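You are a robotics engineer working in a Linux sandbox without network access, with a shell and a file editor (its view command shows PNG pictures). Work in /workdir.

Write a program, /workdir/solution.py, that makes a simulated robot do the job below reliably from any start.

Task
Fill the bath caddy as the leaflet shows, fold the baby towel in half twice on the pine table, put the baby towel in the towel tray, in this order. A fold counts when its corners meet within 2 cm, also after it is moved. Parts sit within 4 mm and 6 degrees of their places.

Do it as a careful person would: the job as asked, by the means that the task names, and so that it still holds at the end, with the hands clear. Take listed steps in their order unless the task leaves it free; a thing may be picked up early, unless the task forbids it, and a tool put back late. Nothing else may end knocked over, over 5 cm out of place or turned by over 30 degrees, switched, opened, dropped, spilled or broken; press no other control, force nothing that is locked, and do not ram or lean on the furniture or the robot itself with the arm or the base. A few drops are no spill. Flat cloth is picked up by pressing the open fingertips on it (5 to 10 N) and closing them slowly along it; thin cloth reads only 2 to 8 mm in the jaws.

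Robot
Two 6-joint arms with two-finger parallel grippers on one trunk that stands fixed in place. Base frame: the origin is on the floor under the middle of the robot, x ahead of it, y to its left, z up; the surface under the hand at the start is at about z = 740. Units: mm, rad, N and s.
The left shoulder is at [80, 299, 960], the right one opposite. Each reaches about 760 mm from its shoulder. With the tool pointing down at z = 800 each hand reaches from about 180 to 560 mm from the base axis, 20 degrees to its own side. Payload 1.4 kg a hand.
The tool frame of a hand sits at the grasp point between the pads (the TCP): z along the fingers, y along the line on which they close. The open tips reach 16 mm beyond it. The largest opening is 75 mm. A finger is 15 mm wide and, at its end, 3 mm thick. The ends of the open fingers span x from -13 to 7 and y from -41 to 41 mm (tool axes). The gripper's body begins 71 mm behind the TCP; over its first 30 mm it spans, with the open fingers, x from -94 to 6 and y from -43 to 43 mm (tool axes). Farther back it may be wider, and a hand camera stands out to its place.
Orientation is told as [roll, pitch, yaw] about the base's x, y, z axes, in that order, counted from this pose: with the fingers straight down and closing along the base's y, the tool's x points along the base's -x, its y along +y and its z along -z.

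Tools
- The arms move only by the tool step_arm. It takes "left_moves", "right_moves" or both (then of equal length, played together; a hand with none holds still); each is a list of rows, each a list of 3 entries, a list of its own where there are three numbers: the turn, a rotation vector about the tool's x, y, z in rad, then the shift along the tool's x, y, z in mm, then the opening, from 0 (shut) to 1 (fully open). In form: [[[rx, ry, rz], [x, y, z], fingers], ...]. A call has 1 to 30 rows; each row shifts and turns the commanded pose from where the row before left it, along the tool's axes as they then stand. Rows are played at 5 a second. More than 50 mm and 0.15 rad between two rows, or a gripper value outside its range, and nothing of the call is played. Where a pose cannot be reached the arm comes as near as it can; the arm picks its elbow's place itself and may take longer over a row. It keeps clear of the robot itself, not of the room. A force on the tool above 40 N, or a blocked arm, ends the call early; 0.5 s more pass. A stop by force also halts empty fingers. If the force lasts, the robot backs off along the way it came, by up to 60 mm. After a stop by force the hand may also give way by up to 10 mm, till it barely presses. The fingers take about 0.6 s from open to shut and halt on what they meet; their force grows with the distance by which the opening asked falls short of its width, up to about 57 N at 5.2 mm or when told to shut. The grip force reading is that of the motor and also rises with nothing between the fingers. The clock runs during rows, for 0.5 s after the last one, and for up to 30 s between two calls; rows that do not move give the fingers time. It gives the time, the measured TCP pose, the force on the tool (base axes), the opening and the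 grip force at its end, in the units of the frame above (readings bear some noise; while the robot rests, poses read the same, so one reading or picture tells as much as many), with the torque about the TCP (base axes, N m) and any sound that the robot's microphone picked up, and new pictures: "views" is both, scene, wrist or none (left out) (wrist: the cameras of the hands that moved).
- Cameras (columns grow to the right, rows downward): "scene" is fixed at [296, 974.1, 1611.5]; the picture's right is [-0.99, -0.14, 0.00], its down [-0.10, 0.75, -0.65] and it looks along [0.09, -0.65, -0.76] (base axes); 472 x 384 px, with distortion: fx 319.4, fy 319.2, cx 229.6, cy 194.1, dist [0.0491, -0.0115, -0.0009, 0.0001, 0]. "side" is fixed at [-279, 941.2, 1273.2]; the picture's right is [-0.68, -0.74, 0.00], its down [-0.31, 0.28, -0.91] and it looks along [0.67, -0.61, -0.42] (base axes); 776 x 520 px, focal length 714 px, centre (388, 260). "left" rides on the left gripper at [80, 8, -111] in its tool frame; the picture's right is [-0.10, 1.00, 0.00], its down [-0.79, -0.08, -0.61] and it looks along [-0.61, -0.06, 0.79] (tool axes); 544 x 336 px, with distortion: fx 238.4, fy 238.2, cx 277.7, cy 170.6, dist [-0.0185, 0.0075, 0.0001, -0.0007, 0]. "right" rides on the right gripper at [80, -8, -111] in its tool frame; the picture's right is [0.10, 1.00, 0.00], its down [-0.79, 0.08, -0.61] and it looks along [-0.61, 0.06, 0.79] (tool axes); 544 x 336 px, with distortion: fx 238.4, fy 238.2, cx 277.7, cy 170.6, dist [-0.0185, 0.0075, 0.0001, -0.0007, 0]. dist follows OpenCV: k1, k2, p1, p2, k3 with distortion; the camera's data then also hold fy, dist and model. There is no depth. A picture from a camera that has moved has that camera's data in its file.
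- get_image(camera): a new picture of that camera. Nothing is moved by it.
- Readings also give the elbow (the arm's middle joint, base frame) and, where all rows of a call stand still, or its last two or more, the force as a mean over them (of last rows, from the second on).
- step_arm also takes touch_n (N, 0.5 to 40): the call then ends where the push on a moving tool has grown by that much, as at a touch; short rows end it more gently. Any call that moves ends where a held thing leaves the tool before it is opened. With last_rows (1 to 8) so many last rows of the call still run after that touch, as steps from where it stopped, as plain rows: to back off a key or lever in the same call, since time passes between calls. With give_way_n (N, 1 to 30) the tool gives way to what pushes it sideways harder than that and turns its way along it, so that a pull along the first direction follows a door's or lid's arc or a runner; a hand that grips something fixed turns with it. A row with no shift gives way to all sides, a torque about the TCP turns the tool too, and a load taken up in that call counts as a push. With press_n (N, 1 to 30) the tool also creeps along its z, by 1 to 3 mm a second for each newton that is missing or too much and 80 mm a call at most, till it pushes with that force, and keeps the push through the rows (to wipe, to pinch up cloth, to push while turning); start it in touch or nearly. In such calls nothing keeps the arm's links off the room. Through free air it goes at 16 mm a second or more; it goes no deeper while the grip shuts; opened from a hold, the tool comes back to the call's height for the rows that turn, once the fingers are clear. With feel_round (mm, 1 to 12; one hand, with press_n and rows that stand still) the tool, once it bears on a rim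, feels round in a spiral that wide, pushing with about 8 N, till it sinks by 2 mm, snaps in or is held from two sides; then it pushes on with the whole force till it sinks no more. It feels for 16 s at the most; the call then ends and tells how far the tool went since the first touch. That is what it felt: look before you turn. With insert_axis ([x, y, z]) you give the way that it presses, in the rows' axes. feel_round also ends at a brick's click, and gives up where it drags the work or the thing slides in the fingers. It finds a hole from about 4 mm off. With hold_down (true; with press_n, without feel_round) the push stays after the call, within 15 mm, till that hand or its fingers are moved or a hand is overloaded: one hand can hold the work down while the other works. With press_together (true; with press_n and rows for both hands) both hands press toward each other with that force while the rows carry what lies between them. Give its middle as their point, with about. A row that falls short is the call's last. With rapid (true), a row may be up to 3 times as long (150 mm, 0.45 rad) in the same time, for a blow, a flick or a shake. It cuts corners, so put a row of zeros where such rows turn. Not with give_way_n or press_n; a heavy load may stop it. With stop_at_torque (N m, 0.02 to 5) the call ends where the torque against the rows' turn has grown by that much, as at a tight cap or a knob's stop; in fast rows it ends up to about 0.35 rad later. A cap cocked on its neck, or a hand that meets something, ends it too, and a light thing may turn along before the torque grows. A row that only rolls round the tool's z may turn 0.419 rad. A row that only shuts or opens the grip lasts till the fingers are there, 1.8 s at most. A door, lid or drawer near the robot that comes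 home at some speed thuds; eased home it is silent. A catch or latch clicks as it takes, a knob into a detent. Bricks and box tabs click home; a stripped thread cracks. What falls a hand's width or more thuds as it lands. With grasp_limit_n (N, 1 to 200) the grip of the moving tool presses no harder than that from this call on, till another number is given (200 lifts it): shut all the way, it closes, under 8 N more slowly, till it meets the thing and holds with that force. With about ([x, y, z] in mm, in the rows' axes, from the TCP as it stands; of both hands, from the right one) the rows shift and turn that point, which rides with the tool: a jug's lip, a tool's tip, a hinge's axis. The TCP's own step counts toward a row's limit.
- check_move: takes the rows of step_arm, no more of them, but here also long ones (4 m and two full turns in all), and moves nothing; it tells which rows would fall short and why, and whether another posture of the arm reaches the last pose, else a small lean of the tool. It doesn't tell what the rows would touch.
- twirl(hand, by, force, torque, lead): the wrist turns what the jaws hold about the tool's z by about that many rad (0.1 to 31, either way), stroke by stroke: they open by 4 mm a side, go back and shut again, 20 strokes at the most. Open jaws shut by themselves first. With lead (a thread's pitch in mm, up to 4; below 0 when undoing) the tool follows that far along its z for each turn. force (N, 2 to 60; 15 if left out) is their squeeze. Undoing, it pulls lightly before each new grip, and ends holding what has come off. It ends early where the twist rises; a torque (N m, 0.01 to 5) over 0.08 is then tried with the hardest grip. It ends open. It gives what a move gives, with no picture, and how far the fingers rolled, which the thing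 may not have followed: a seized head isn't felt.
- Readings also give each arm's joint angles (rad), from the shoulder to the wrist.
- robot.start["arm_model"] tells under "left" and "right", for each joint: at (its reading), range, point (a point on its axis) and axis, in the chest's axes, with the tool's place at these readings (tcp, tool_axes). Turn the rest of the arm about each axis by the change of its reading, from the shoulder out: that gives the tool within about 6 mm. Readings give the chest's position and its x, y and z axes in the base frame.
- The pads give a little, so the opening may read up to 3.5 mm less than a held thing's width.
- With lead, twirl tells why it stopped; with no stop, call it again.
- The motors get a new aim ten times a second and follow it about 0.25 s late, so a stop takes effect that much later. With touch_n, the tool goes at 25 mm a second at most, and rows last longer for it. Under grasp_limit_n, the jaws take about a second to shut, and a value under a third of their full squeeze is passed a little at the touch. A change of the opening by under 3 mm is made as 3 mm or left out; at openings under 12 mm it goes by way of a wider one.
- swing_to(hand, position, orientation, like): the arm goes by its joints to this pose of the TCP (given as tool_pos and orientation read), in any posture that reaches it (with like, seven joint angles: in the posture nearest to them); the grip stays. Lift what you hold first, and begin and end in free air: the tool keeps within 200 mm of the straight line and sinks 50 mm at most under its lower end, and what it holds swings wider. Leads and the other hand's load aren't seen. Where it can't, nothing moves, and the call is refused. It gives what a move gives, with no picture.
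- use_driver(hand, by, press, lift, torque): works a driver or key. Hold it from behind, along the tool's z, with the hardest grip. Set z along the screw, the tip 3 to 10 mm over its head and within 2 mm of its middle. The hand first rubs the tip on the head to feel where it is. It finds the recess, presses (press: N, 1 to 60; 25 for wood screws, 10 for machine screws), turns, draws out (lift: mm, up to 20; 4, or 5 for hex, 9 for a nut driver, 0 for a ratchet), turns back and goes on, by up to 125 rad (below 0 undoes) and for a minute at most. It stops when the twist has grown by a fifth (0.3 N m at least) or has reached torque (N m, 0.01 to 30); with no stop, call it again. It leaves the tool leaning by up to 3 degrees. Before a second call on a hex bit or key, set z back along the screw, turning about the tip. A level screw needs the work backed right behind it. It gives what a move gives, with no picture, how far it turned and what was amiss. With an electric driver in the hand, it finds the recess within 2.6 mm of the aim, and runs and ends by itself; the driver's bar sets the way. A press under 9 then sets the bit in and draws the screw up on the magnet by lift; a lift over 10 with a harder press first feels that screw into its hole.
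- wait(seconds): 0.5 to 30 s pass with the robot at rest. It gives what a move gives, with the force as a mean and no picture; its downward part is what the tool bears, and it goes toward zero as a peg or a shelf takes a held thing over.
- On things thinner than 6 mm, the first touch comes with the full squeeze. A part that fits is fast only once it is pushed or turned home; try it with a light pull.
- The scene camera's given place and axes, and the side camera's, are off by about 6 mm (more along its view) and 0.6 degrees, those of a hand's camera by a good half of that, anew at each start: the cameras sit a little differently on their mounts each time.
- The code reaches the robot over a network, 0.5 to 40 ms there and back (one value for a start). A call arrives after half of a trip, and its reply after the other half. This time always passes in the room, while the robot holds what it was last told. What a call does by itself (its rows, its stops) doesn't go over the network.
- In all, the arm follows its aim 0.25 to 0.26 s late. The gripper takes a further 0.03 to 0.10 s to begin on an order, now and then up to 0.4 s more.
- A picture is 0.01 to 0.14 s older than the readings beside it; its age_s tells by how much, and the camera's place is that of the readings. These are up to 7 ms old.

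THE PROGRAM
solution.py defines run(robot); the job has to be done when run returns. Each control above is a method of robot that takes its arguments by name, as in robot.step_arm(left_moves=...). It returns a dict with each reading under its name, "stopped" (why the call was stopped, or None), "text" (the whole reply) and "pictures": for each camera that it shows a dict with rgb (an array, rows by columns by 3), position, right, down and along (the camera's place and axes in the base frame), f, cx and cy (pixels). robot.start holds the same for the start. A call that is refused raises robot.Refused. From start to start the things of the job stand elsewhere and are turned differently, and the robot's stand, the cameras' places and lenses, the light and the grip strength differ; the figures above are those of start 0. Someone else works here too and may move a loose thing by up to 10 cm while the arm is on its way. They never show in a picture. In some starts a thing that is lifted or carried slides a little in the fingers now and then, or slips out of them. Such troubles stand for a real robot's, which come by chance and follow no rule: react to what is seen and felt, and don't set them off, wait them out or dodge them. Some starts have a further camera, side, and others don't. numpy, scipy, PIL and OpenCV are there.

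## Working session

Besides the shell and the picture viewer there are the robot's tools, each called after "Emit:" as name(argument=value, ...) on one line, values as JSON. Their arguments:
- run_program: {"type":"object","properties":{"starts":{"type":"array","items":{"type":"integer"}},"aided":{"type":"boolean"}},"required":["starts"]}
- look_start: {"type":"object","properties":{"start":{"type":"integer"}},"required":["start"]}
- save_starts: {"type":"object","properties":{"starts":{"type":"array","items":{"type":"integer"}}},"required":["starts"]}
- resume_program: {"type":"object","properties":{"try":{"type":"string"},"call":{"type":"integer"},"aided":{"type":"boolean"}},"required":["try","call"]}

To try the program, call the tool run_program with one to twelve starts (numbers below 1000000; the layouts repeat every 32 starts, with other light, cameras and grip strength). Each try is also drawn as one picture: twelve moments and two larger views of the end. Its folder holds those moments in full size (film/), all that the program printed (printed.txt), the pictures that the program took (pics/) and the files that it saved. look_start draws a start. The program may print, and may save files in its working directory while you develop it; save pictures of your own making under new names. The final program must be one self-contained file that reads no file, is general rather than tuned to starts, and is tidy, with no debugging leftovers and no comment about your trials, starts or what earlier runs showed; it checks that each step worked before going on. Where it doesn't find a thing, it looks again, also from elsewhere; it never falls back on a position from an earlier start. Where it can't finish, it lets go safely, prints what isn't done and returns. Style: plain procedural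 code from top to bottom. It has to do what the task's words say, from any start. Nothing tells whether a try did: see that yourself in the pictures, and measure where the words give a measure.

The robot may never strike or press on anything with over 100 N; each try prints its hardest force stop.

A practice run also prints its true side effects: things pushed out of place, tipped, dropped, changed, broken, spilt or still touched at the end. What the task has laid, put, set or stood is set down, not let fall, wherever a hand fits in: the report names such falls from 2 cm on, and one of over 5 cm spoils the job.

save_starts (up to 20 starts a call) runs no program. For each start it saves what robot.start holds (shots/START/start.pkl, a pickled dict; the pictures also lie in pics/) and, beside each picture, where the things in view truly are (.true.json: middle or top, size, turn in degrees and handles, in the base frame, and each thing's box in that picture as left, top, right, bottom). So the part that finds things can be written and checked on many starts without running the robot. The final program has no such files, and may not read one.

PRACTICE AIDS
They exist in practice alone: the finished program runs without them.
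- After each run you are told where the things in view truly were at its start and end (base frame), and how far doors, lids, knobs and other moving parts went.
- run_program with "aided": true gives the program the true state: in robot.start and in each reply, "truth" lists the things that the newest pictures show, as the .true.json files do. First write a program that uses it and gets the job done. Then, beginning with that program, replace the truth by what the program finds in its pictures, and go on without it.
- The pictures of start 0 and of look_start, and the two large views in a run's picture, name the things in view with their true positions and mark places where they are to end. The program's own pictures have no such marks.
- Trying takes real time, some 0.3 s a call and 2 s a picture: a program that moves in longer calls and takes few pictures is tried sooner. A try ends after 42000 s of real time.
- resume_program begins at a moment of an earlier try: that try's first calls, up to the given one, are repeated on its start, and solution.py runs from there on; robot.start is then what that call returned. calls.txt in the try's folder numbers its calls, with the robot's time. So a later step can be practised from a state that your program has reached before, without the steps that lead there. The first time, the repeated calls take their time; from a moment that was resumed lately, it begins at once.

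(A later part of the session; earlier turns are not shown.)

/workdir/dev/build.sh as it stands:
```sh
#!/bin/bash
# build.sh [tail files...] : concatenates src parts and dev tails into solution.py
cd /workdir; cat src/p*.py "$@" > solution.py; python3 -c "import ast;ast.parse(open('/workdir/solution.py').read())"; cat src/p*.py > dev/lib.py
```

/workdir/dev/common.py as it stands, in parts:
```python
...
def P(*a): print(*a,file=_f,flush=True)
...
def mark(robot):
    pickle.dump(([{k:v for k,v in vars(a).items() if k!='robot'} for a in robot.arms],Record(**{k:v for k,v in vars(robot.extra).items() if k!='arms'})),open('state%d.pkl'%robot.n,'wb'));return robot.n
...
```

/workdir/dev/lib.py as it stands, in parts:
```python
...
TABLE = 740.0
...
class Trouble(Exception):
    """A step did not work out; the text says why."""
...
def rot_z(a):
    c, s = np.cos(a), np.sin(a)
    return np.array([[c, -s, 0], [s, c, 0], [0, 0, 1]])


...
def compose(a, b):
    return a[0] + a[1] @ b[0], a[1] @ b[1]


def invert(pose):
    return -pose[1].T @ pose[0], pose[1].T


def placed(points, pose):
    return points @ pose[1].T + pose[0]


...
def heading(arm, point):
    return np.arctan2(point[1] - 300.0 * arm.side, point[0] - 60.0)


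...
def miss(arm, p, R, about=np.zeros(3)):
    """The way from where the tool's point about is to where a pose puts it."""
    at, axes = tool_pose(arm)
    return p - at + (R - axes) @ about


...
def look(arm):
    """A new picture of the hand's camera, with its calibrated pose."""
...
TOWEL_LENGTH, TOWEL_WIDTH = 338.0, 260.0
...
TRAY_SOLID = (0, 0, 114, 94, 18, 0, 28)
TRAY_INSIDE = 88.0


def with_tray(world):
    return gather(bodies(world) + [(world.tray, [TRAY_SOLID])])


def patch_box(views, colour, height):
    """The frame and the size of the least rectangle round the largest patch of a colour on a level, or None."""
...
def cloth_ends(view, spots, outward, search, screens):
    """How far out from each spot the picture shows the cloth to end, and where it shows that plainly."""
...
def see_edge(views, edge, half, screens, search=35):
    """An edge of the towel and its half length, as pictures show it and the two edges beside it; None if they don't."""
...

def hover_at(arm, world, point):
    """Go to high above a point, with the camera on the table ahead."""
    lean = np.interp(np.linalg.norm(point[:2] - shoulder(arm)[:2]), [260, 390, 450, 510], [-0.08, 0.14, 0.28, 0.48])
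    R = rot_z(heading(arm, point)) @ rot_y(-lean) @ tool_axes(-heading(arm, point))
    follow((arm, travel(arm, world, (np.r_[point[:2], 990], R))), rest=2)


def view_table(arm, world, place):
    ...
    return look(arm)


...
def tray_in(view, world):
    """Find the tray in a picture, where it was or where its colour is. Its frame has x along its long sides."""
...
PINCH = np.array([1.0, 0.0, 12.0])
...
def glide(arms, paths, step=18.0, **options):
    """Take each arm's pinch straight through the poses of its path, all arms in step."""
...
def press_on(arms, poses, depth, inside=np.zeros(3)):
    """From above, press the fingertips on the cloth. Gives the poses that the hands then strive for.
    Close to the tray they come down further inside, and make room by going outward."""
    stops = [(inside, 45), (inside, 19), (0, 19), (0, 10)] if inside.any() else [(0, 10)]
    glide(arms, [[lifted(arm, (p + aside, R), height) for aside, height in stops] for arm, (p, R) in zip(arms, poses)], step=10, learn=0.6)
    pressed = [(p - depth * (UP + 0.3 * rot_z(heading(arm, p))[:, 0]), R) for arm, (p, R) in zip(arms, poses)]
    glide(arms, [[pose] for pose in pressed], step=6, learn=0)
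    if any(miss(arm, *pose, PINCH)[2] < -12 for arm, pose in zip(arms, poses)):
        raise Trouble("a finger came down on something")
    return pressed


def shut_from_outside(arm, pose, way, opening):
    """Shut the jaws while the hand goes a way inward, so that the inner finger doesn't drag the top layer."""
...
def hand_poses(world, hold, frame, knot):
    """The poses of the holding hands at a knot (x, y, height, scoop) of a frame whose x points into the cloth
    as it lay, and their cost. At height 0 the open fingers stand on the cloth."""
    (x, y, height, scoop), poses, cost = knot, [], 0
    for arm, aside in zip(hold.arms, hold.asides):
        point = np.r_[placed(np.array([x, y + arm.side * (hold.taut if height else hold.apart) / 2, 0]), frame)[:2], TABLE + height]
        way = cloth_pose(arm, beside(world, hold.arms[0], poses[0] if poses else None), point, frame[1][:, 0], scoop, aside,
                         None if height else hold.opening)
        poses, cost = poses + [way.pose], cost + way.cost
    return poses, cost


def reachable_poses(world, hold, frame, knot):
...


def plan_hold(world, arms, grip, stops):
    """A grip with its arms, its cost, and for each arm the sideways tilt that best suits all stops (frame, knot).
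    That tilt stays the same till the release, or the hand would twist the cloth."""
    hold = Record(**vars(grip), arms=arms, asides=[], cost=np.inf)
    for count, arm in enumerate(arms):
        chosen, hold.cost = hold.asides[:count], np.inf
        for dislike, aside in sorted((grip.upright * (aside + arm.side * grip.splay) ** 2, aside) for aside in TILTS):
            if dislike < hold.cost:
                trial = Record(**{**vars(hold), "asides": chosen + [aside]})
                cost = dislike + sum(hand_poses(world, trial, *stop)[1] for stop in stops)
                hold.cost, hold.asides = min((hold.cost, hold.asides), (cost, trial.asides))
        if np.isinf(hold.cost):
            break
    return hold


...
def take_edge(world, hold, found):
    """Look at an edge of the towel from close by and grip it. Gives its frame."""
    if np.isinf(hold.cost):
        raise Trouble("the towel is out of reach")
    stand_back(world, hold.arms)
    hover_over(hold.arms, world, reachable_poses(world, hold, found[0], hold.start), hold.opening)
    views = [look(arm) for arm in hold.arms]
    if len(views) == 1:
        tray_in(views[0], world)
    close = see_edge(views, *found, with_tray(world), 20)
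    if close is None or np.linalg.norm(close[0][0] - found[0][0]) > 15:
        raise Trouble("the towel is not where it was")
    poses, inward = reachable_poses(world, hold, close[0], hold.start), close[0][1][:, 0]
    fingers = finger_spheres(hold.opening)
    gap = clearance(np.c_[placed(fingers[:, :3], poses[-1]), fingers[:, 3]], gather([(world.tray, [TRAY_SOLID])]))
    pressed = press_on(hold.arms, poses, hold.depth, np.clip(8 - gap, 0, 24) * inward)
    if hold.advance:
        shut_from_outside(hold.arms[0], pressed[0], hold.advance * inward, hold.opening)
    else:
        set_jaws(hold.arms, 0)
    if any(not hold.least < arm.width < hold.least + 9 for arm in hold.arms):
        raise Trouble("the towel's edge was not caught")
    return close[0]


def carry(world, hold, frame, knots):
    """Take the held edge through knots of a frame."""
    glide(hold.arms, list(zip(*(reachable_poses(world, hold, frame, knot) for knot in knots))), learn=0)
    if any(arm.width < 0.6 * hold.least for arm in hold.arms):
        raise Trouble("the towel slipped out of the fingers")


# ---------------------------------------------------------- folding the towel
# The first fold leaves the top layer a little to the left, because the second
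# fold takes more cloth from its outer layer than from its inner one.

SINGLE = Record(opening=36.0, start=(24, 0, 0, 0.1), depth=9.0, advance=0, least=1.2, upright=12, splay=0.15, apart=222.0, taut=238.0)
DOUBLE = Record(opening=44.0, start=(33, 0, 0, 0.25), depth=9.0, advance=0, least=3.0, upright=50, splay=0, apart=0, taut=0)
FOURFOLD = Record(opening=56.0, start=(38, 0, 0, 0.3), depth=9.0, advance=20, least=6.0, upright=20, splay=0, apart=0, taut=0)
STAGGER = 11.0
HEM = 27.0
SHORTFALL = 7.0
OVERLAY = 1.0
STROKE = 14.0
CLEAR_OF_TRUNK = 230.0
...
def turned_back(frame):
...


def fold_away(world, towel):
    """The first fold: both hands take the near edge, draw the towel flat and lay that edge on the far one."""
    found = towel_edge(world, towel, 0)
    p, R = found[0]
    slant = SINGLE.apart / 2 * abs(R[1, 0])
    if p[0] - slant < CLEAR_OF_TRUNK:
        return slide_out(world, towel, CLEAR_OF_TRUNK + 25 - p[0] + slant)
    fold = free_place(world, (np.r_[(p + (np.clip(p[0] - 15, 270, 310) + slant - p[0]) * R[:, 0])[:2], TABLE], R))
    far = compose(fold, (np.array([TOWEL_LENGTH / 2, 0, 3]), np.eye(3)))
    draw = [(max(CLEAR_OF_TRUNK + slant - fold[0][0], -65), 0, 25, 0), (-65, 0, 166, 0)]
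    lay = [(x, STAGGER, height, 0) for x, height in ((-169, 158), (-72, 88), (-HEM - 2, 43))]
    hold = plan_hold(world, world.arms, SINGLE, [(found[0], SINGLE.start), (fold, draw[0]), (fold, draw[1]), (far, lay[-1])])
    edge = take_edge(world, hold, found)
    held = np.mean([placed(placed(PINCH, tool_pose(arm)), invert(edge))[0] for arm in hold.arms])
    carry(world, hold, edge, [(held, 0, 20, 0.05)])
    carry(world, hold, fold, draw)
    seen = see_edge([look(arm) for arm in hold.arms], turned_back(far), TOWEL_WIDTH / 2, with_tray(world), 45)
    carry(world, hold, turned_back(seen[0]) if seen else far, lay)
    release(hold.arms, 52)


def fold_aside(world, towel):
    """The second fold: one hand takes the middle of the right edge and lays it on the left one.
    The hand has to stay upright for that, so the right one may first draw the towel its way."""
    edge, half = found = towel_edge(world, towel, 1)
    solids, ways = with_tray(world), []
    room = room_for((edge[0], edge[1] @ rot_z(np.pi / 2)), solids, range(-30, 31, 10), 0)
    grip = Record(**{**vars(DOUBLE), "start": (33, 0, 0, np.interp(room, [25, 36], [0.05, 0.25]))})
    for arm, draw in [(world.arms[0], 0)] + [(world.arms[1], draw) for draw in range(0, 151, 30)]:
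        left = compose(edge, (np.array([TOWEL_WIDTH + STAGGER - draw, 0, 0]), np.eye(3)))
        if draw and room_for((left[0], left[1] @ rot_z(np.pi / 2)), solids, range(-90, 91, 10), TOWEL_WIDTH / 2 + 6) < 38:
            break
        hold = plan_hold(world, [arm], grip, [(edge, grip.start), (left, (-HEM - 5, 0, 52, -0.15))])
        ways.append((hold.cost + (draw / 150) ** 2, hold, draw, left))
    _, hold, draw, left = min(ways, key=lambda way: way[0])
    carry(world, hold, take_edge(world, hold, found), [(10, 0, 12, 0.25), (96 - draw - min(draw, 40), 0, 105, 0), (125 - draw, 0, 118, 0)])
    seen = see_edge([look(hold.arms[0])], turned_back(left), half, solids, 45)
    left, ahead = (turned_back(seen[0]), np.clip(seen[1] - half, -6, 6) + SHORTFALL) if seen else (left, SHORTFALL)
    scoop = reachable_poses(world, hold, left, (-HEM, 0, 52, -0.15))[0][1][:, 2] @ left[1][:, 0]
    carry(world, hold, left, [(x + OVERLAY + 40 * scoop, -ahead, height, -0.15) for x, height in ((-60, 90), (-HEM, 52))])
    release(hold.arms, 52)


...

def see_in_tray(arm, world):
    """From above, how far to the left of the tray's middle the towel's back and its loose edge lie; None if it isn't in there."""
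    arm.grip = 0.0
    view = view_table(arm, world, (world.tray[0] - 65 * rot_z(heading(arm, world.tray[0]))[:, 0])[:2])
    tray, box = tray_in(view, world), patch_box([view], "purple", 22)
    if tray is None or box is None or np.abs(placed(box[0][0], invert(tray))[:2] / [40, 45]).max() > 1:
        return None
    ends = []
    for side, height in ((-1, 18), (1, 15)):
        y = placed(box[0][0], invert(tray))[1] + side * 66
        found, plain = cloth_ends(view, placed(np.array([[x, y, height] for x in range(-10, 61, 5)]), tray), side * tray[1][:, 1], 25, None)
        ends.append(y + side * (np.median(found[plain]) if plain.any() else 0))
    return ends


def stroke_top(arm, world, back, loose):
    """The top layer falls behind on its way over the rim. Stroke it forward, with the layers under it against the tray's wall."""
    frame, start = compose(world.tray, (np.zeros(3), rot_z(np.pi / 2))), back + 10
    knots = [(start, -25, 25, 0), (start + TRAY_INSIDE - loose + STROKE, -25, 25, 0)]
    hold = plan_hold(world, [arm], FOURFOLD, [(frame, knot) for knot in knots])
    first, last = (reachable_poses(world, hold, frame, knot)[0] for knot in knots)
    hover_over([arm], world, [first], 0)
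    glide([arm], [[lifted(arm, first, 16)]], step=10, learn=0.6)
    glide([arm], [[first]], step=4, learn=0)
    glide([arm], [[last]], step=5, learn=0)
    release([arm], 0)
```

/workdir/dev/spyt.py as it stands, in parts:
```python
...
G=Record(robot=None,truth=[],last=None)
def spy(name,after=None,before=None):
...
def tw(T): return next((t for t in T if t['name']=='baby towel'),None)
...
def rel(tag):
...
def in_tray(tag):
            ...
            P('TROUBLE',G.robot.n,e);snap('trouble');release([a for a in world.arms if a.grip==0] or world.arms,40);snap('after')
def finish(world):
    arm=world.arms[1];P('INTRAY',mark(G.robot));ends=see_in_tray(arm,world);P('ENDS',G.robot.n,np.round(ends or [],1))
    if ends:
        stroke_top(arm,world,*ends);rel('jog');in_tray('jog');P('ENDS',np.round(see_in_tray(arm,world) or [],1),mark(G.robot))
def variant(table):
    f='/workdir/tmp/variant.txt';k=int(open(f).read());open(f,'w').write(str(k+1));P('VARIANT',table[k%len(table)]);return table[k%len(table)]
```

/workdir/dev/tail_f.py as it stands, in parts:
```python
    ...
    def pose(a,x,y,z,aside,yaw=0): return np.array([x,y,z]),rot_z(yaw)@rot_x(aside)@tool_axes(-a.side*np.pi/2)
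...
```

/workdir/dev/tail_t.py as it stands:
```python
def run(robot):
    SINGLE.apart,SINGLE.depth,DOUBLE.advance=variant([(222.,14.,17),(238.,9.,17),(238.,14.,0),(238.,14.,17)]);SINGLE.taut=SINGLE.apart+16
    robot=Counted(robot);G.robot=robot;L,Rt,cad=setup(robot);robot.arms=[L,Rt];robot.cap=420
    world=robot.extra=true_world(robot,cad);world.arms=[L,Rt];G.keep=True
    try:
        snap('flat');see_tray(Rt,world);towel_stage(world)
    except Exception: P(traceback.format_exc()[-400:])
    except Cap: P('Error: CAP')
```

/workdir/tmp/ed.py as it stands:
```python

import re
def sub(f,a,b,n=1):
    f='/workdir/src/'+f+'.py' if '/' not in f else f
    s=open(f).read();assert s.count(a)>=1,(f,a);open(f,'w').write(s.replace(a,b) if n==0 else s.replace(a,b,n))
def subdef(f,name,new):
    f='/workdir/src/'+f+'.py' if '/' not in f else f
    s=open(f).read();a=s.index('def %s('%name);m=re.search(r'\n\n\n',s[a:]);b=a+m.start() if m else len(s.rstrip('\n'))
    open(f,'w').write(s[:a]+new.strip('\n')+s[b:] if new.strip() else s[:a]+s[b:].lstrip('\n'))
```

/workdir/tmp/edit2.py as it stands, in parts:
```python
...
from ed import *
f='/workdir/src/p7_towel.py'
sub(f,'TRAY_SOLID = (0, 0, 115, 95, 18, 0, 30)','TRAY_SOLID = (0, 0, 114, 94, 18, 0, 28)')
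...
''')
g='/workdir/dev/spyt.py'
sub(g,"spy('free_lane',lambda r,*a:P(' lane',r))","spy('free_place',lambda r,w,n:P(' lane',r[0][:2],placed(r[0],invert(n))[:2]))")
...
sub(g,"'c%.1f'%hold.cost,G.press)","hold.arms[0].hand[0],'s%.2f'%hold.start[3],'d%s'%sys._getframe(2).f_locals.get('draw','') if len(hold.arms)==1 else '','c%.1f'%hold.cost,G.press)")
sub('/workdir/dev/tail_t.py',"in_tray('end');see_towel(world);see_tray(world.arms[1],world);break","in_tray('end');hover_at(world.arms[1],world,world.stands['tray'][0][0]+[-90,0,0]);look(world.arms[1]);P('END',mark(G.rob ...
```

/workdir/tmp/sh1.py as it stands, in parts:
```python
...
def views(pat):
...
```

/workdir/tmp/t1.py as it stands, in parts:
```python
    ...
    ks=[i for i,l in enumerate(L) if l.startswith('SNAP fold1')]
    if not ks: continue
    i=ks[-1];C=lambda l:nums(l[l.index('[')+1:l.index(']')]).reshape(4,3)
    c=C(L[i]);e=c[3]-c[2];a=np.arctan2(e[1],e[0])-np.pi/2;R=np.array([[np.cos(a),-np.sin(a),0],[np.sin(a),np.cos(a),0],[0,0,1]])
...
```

View /workdir/runs/076_start5/film.png

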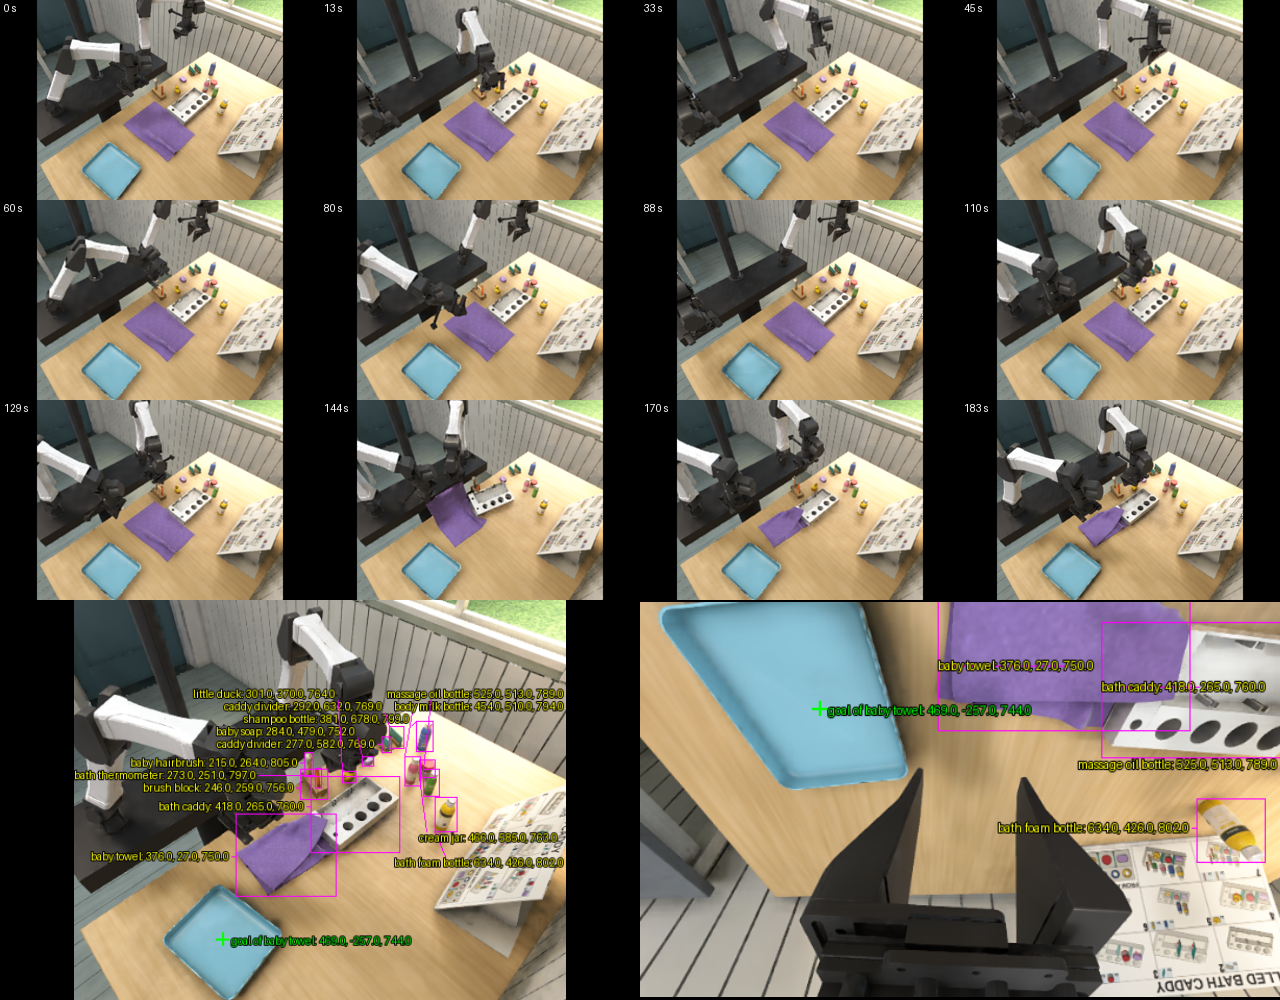

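```bash
cd /workdir && sed -i "s/    if not ks: continue/    if not ks or not any(l.startswith(' CARRY') for l in L): continue/; s/    i=ks\[-1\];C=/    i=[k for k in ks if any(l.startswith(' CARRY') for l in L[:k])][-1];C=/" tmp/t1.py && python3 tmp/t1.py 076 | cut -c1-220; grep -h "half" runs/076*/log.txt | awk '{print $(NF-0)}' >/dev/null; for d in runs/076*; do echo $d $(grep -o "half [0-9.]*" $d/log.txt | awk '$2>100{print $2}' | tail -3); done
```

```text
/076 1 near (  0 131  -1 -129) pr ( -3   2   0  -3  -2   1) far (  0 122  -2 -114) miss (  4 -12   6   2   6   1) knot (-28  19  43) (-27  16  48) end (-15  -1  42) (  3  21   6) w 237 (-15  20)
/076 3 near (  0 130  -2 -128) pr ( -3   2   0  -4  -2   2) far (  4 130   2 -128) miss (  4 -10   3   3   9   2) knot (-25   2  40) (-22  20  49) end ( -6  10   6) (  7  15   6) w 257 (-15  20)
/076 5 near (  0 129  -2 -129) pr ( -3   1   0  -1  -1   3) far (  2 125  19 -126) miss (-19  -8  11   4   6   4) knot (-67  28  51) (-23  15  44) end (-72  25  55) ( -1  22   7) w 235 ( -5  30)
/076 7 near ( -1 132  -2 -127) pr ( -4   2   1  -5  -2  -1) far (  2 129   2 -129) miss (  1  -7  -1   3   8   2) knot (-26   9  37) (-23  25  45) end (  0   9   7) (  8  14   7) w 258 (  5  34)
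/076 8 near (  3 130   1 -128) pr ( -2   1   2  -1  -2   1) far (  1 131  -1 -128) miss (  3  -8   2   1  10   2) knot (-28   7  38) (-21  26  52) end ( -9  13   7) (  7  16   6) w 258 (-15  20)
076 18 near ( -1 128  -3 -127) pr ( -6   2  -2  -1  -3   0) far (  1 129   0 -129) miss (  3  -3   0   2   8   2) knot (-26  11  36) (-27  26  37) end ( -7  14   8) ( 18  24  17) w 258 (-15  20)
076 19 near (  0 129   1 -130) pr ( -4  -1   2  -4  -1  -2) far ( -2 130   1 -129) miss ( -2  -8   0   4  11   1) knot (-28   9  36) (-23  23  50) end (-10  14   7) ( 11  22   5) w 259 (-15  15)
076 20 near ( -1 132   1 -128) pr ( -2   3   1  -4   0   1) far ( -1 125  -1 -134) miss (  5 -11   3   3   8   1) knot (-26  -1  39) (-25  15  47) end ( -5   4   8) (  3   9   6) w 259 (-15  15)
076 25 near ( -4 130  -2 -126) pr ( -3   0  -1   0  -3   3) far (  2 130   0 -129) miss (  2  -6  -1   1   9   2) knot (-34   7  41) (-21  29  39) end ( -2  14   8) ( 13  25   7) w 259 (  0  39)
076 28 near (  3 128   7 -131) pr ( -2   0   1  -3  -2   2) far ( -1 128   0 -131) miss (  4  -5   1   1   4   3) knot (-24  11  36) (-24  15  34) end ( -5   8   7) ( 13  15  17) w 259 ( 10  64)
076 31 near (  1 128   3 -131) pr ( -4   0  -2  -2  -2   0) far ( -3 133  -3 -126) miss (  2  -6   0   2   9   3) knot (-28  13  39) (-25  26  46) end ( -9  13   7) ( 12  20   6) w 259 (  0  34)
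runs/076_start1 127.5 127.8 120.6
runs/076_start14 123.7 129.6 123.5
runs/076_start18 128.2 128.3 125.9
runs/076_start19 127.4 127.6 125.8
runs/076_start20 128.2 128.4 123.8
runs/076_start25 127.1 128.0 125.5
runs/076_start28 128.3 126.3 129.6
runs/076_start3 127.4 127.9 125.6
runs/076_start31 126.2 128.5 125.2
runs/076_start5 127.9 128.2 118.5
runs/076_start7 128.4 128.2 125.7
runs/076_start8 127.3 128.2 125.7
```

```bash
cd /workdir && cat > tmp/e1.py <<'E'
from ed import *
f='p7_towel'
sub(f,'''def hover_at(''','''def corner_offset(view, edge, side, screens):
    """How far the corner on one side of a long edge lies from where that edge has it, by one picture alone."""
    lines = [([[0, side * y, 0] for y in range(55, 121, 5)], [-1, 0, 0]), ([[x, side * TOWEL_WIDTH / 2, 0] for x in range(7, 50, 3)], [0, side, 0])]
    ends = [(edge[1] @ outward, *cloth_ends(view, placed(np.array(spots, float), edge), edge[1] @ outward, 14, screens)) for spots, outward in lines]
    return sum((outward * np.median(found[plain]) for outward, found, plain in ends if plain.sum() > 3), np.zeros(3))


def hover_at(''')
sub(f,'''    for arm, aside in zip(hold.arms, hold.asides):
        point = np.r_[placed(np.array([x, y + arm.side * (hold.taut if height else hold.apart) / 2, 0]), frame)[:2], TABLE + height]
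''','''    for arm, aside, offset in zip(hold.arms, hold.asides, hold.offsets):
        point = np.r_[(placed(np.array([x, y + arm.side * (hold.taut if height else hold.apart) / 2, 0]), frame) + offset)[:2], TABLE + height]
''')
sub(f,"arms=arms, asides=[], cost=np.inf)","arms=arms, asides=[], offsets=[np.zeros(3)] * len(arms), cost=np.inf)")
sub(f,'''    if len(views) == 1:
        tray_in(views[0], world)
''','')
sub(f,'''    poses, inward = reachable_poses(world, hold, close[0], hold.start)''','''    if hold.apart:
        hold.offsets = [corner_offset(view, close[0], arm.side, with_tray(world)) for arm, view in zip(hold.arms, views)]
    else:
        tray_in(views[0], world)
    poses, inward = reachable_poses(world, hold, close[0], hold.start)''')
subdef(f,'carry','''
def carry(world, hold, frame, knots):
    """Take the held edge through knots of a frame. Gives the level way by which it stays behind the last one."""
    paths = list(zip(*(reachable_poses(world, hold, frame, knot) for knot in knots)))
    glide(hold.arms, paths, learn=0)
    if any(arm.width < 0.6 * hold.least for arm in hold.arms):
        raise Trouble("the towel slipped out of the fingers")
    return np.mean([miss(arm, *path[-1], PINCH) for arm, path in zip(hold.arms, paths)], 0) * [1, 1, 0]
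''')
sub(f,'''    carry(world, hold, turned_back(seen[0]) if seen else far, lay)
''','''    far = turned_back(seen[0]) if seen else far
    behind = carry(world, hold, far, lay[:2])
    hold.offsets = [behind + corner_offset(look(arm), turned_back(far), -arm.side, with_tray(world)) for arm in hold.arms]
    carry(world, hold, far, lay[2:])
''')
sub(f,"(-HEM - 2, 43)","(-HEM - 3, 43)")
sub(f,"apart=222.0, taut=238.0","apart=237.0, taut=253.0")
sub(f,"depth=9.0, advance=0, least=3.0","depth=9.0, advance=17, least=3.0")
sub(f,"STAGGER = 11.0","STAGGER = 10.0")
sub(f,"OVERLAY = 1.0\n","")
sub(f,'''    seen = see_edge([look(hold.arms[0])], turned_back(left), half, solids, 45)
    left, ahead = (turned_back(seen[0]), np.clip(seen[1] - half, -6, 6) + SHORTFALL) if seen else (left, SHORTFALL)
    scoop = reachable_poses(world, hold, left, (-HEM, 0, 52, -0.15))[0][1][:, 2] @ left[1][:, 0]
    carry(world, hold, left, [(x + OVERLAY + 40 * scoop, -ahead, height, -0.15) for x, height in ((-60, 90), (-HEM, 52))])
''','''    longer = 0
    for search, x, height in ((45, -60, 90), (14, -HEM, 52)):
        seen = see_edge([look(hold.arms[0])], turned_back(left), half, solids, search)
        left, longer = (turned_back(seen[0]), np.clip(seen[1] - half, -6, 6)) if seen else (left, longer)
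        scoop = reachable_poses(world, hold, left, (-HEM, 0, 52, -0.15))[0][1][:, 2] @ left[1][:, 0]
        hold.offsets = [carry(world, hold, left, [(x - 5 + 20 * scoop, -longer - SHORTFALL, height, -0.15)])]
''')
sub(f,'''    glide(arms, [[pose] for pose in pressed], step=6, learn=0)
''','''    try:
        glide(arms, [[pose] for pose in pressed], step=6, learn=0)
    except Trouble as trouble:
        print("While pressing on the towel: %s" % trouble)
        pressed = [((p + pose[0]) / 2, R) for (p, R), pose in zip(pressed, poses)]
        glide(arms, [[pose] for pose in pressed], step=6, learn=0)
''')
subdef(f,'see_in_tray','''
def see_in_tray(arm, world):
    """From above, how far to the left of the tray's middle the towel's back lies; None if the towel isn't in there."""
    arm.grip = 0.0
    view = view_table(arm, world, (world.tray[0] - 65 * rot_z(heading(arm, world.tray[0]))[:, 0])[:2])
    tray, box = tray_in(view, world), patch_box([view], "purple", 22)
    if tray is None or box is None or np.abs(placed(box[0][0], invert(tray))[:2] / [40, 45]).max() > 1:
        return None
    y = placed(box[0][0], invert(tray))[1] - 66
    found, plain = cloth_ends(view, placed(np.array([[x, y, 18] for x in range(-10, 61, 5)]), tray), -tray[1][:, 1], 25, None)
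    return y - (np.median(found[plain]) if plain.any() else 0)
''')
sub(f,'''def stroke_top(arm, world, back, loose):''','''def stroke_top(arm, world, back, height):''')
sub(f,'''    frame, start = compose(world.tray, (np.zeros(3), rot_z(np.pi / 2))), back + 10
    knots = [(start, -25, 25, 0), (start + TRAY_INSIDE - loose + STROKE, -25, 25, 0)]
''','''    frame = compose(world.tray, (np.zeros(3), rot_z(np.pi / 2)))
    knots = [(x, -25, height, 0) for x in (back + 9, SQUARED + 28)]
''')
sub(f,"\nTRAY_INSIDE = 88.0","")
sub(f,"STROKE = 8.0" if False else "STROKE = 14.0","SQUARED = -51.0")
subdef('/workdir/dev/spyt.py','finish','''
def finish(world):
    arm=world.arms[1];P('INTRAY',mark(G.robot))
    for height in (24,21,18,None):
        back=see_in_tray(arm,world);P('ENDS',G.robot.n,np.round([back or 0],1))
        if back is None or back>SQUARED or height is None: break
        stroke_top(arm,world,back,height);P(' stroke',G.stroke);rel('jog');in_tray('jog')
spy('release',None,lambda *a:setattr(G,'stroke',G.last))
spy('corner_offset',lambda r,view,edge,side,s:tw(G.truth) and P(' CORNER',G.robot.n,r[:2],min((((np.array(c)-placed(np.array([0,side*130,0]),edge)-r)[:2]) for c in tw(G.truth)['own_corners']),key=np.linalg.norm)))
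def variant(table):
    f='/workdir/tmp/variant.txt';k=int(open(f).read());open(f,'w').write(str(k+1));P('VARIANT',table[k%len(table)]);return table[k%len(table)]
''')
s=open('/workdir/dev/tail_t.py').read().split('\n');del s[1];open('/workdir/dev/tail_t.py','w').write('\n'.join(s))
E
cd tmp && python3 e1.py && cd .. && tail -14 dev/spyt.py | cut -c1-120 && cat dev/tail_t.py | head -3 && dev/build.sh dev/common.py dev/spyt.py dev/tail_t.py
```

```text
            rel(['fold1','fold2','tray'][towel.folds])
            if towel.folds==2: in_tray('end');finish(world);break
        except Trouble as e:
            P('TROUBLE',G.robot.n,e);snap('trouble');release([a for a in world.arms if a.grip==0] or world.arms,40);snap
def finish(world):
    arm=world.arms[1];P('INTRAY',mark(G.robot))
    for height in (24,21,18,None):
        back=see_in_tray(arm,world);P('ENDS',G.robot.n,np.round([back or 0],1))
        if back is None or back>SQUARED or height is None: break
        stroke_top(arm,world,back,height);P(' stroke',G.stroke);rel('jog');in_tray('jog')
spy('release',None,lambda *a:setattr(G,'stroke',G.last))
spy('corner_offset',lambda r,view,edge,side,s:tw(G.truth) and P(' CORNER',G.robot.n,r[:2],min((((np.array(c)-placed(np.a
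def variant(table):
    f='/workdir/tmp/variant.txt';k=int(open(f).read());open(f,'w').write(str(k+1));P('VARIANT',table[k%len(table)]);retu
def run(robot):
    robot=Counted(robot);G.robot=robot;L,Rt,cad=setup(robot);robot.arms=[L,Rt];robot.cap=420
    world=robot.extra=true_world(robot,cad);world.arms=[L,Rt];G.keep=True
```

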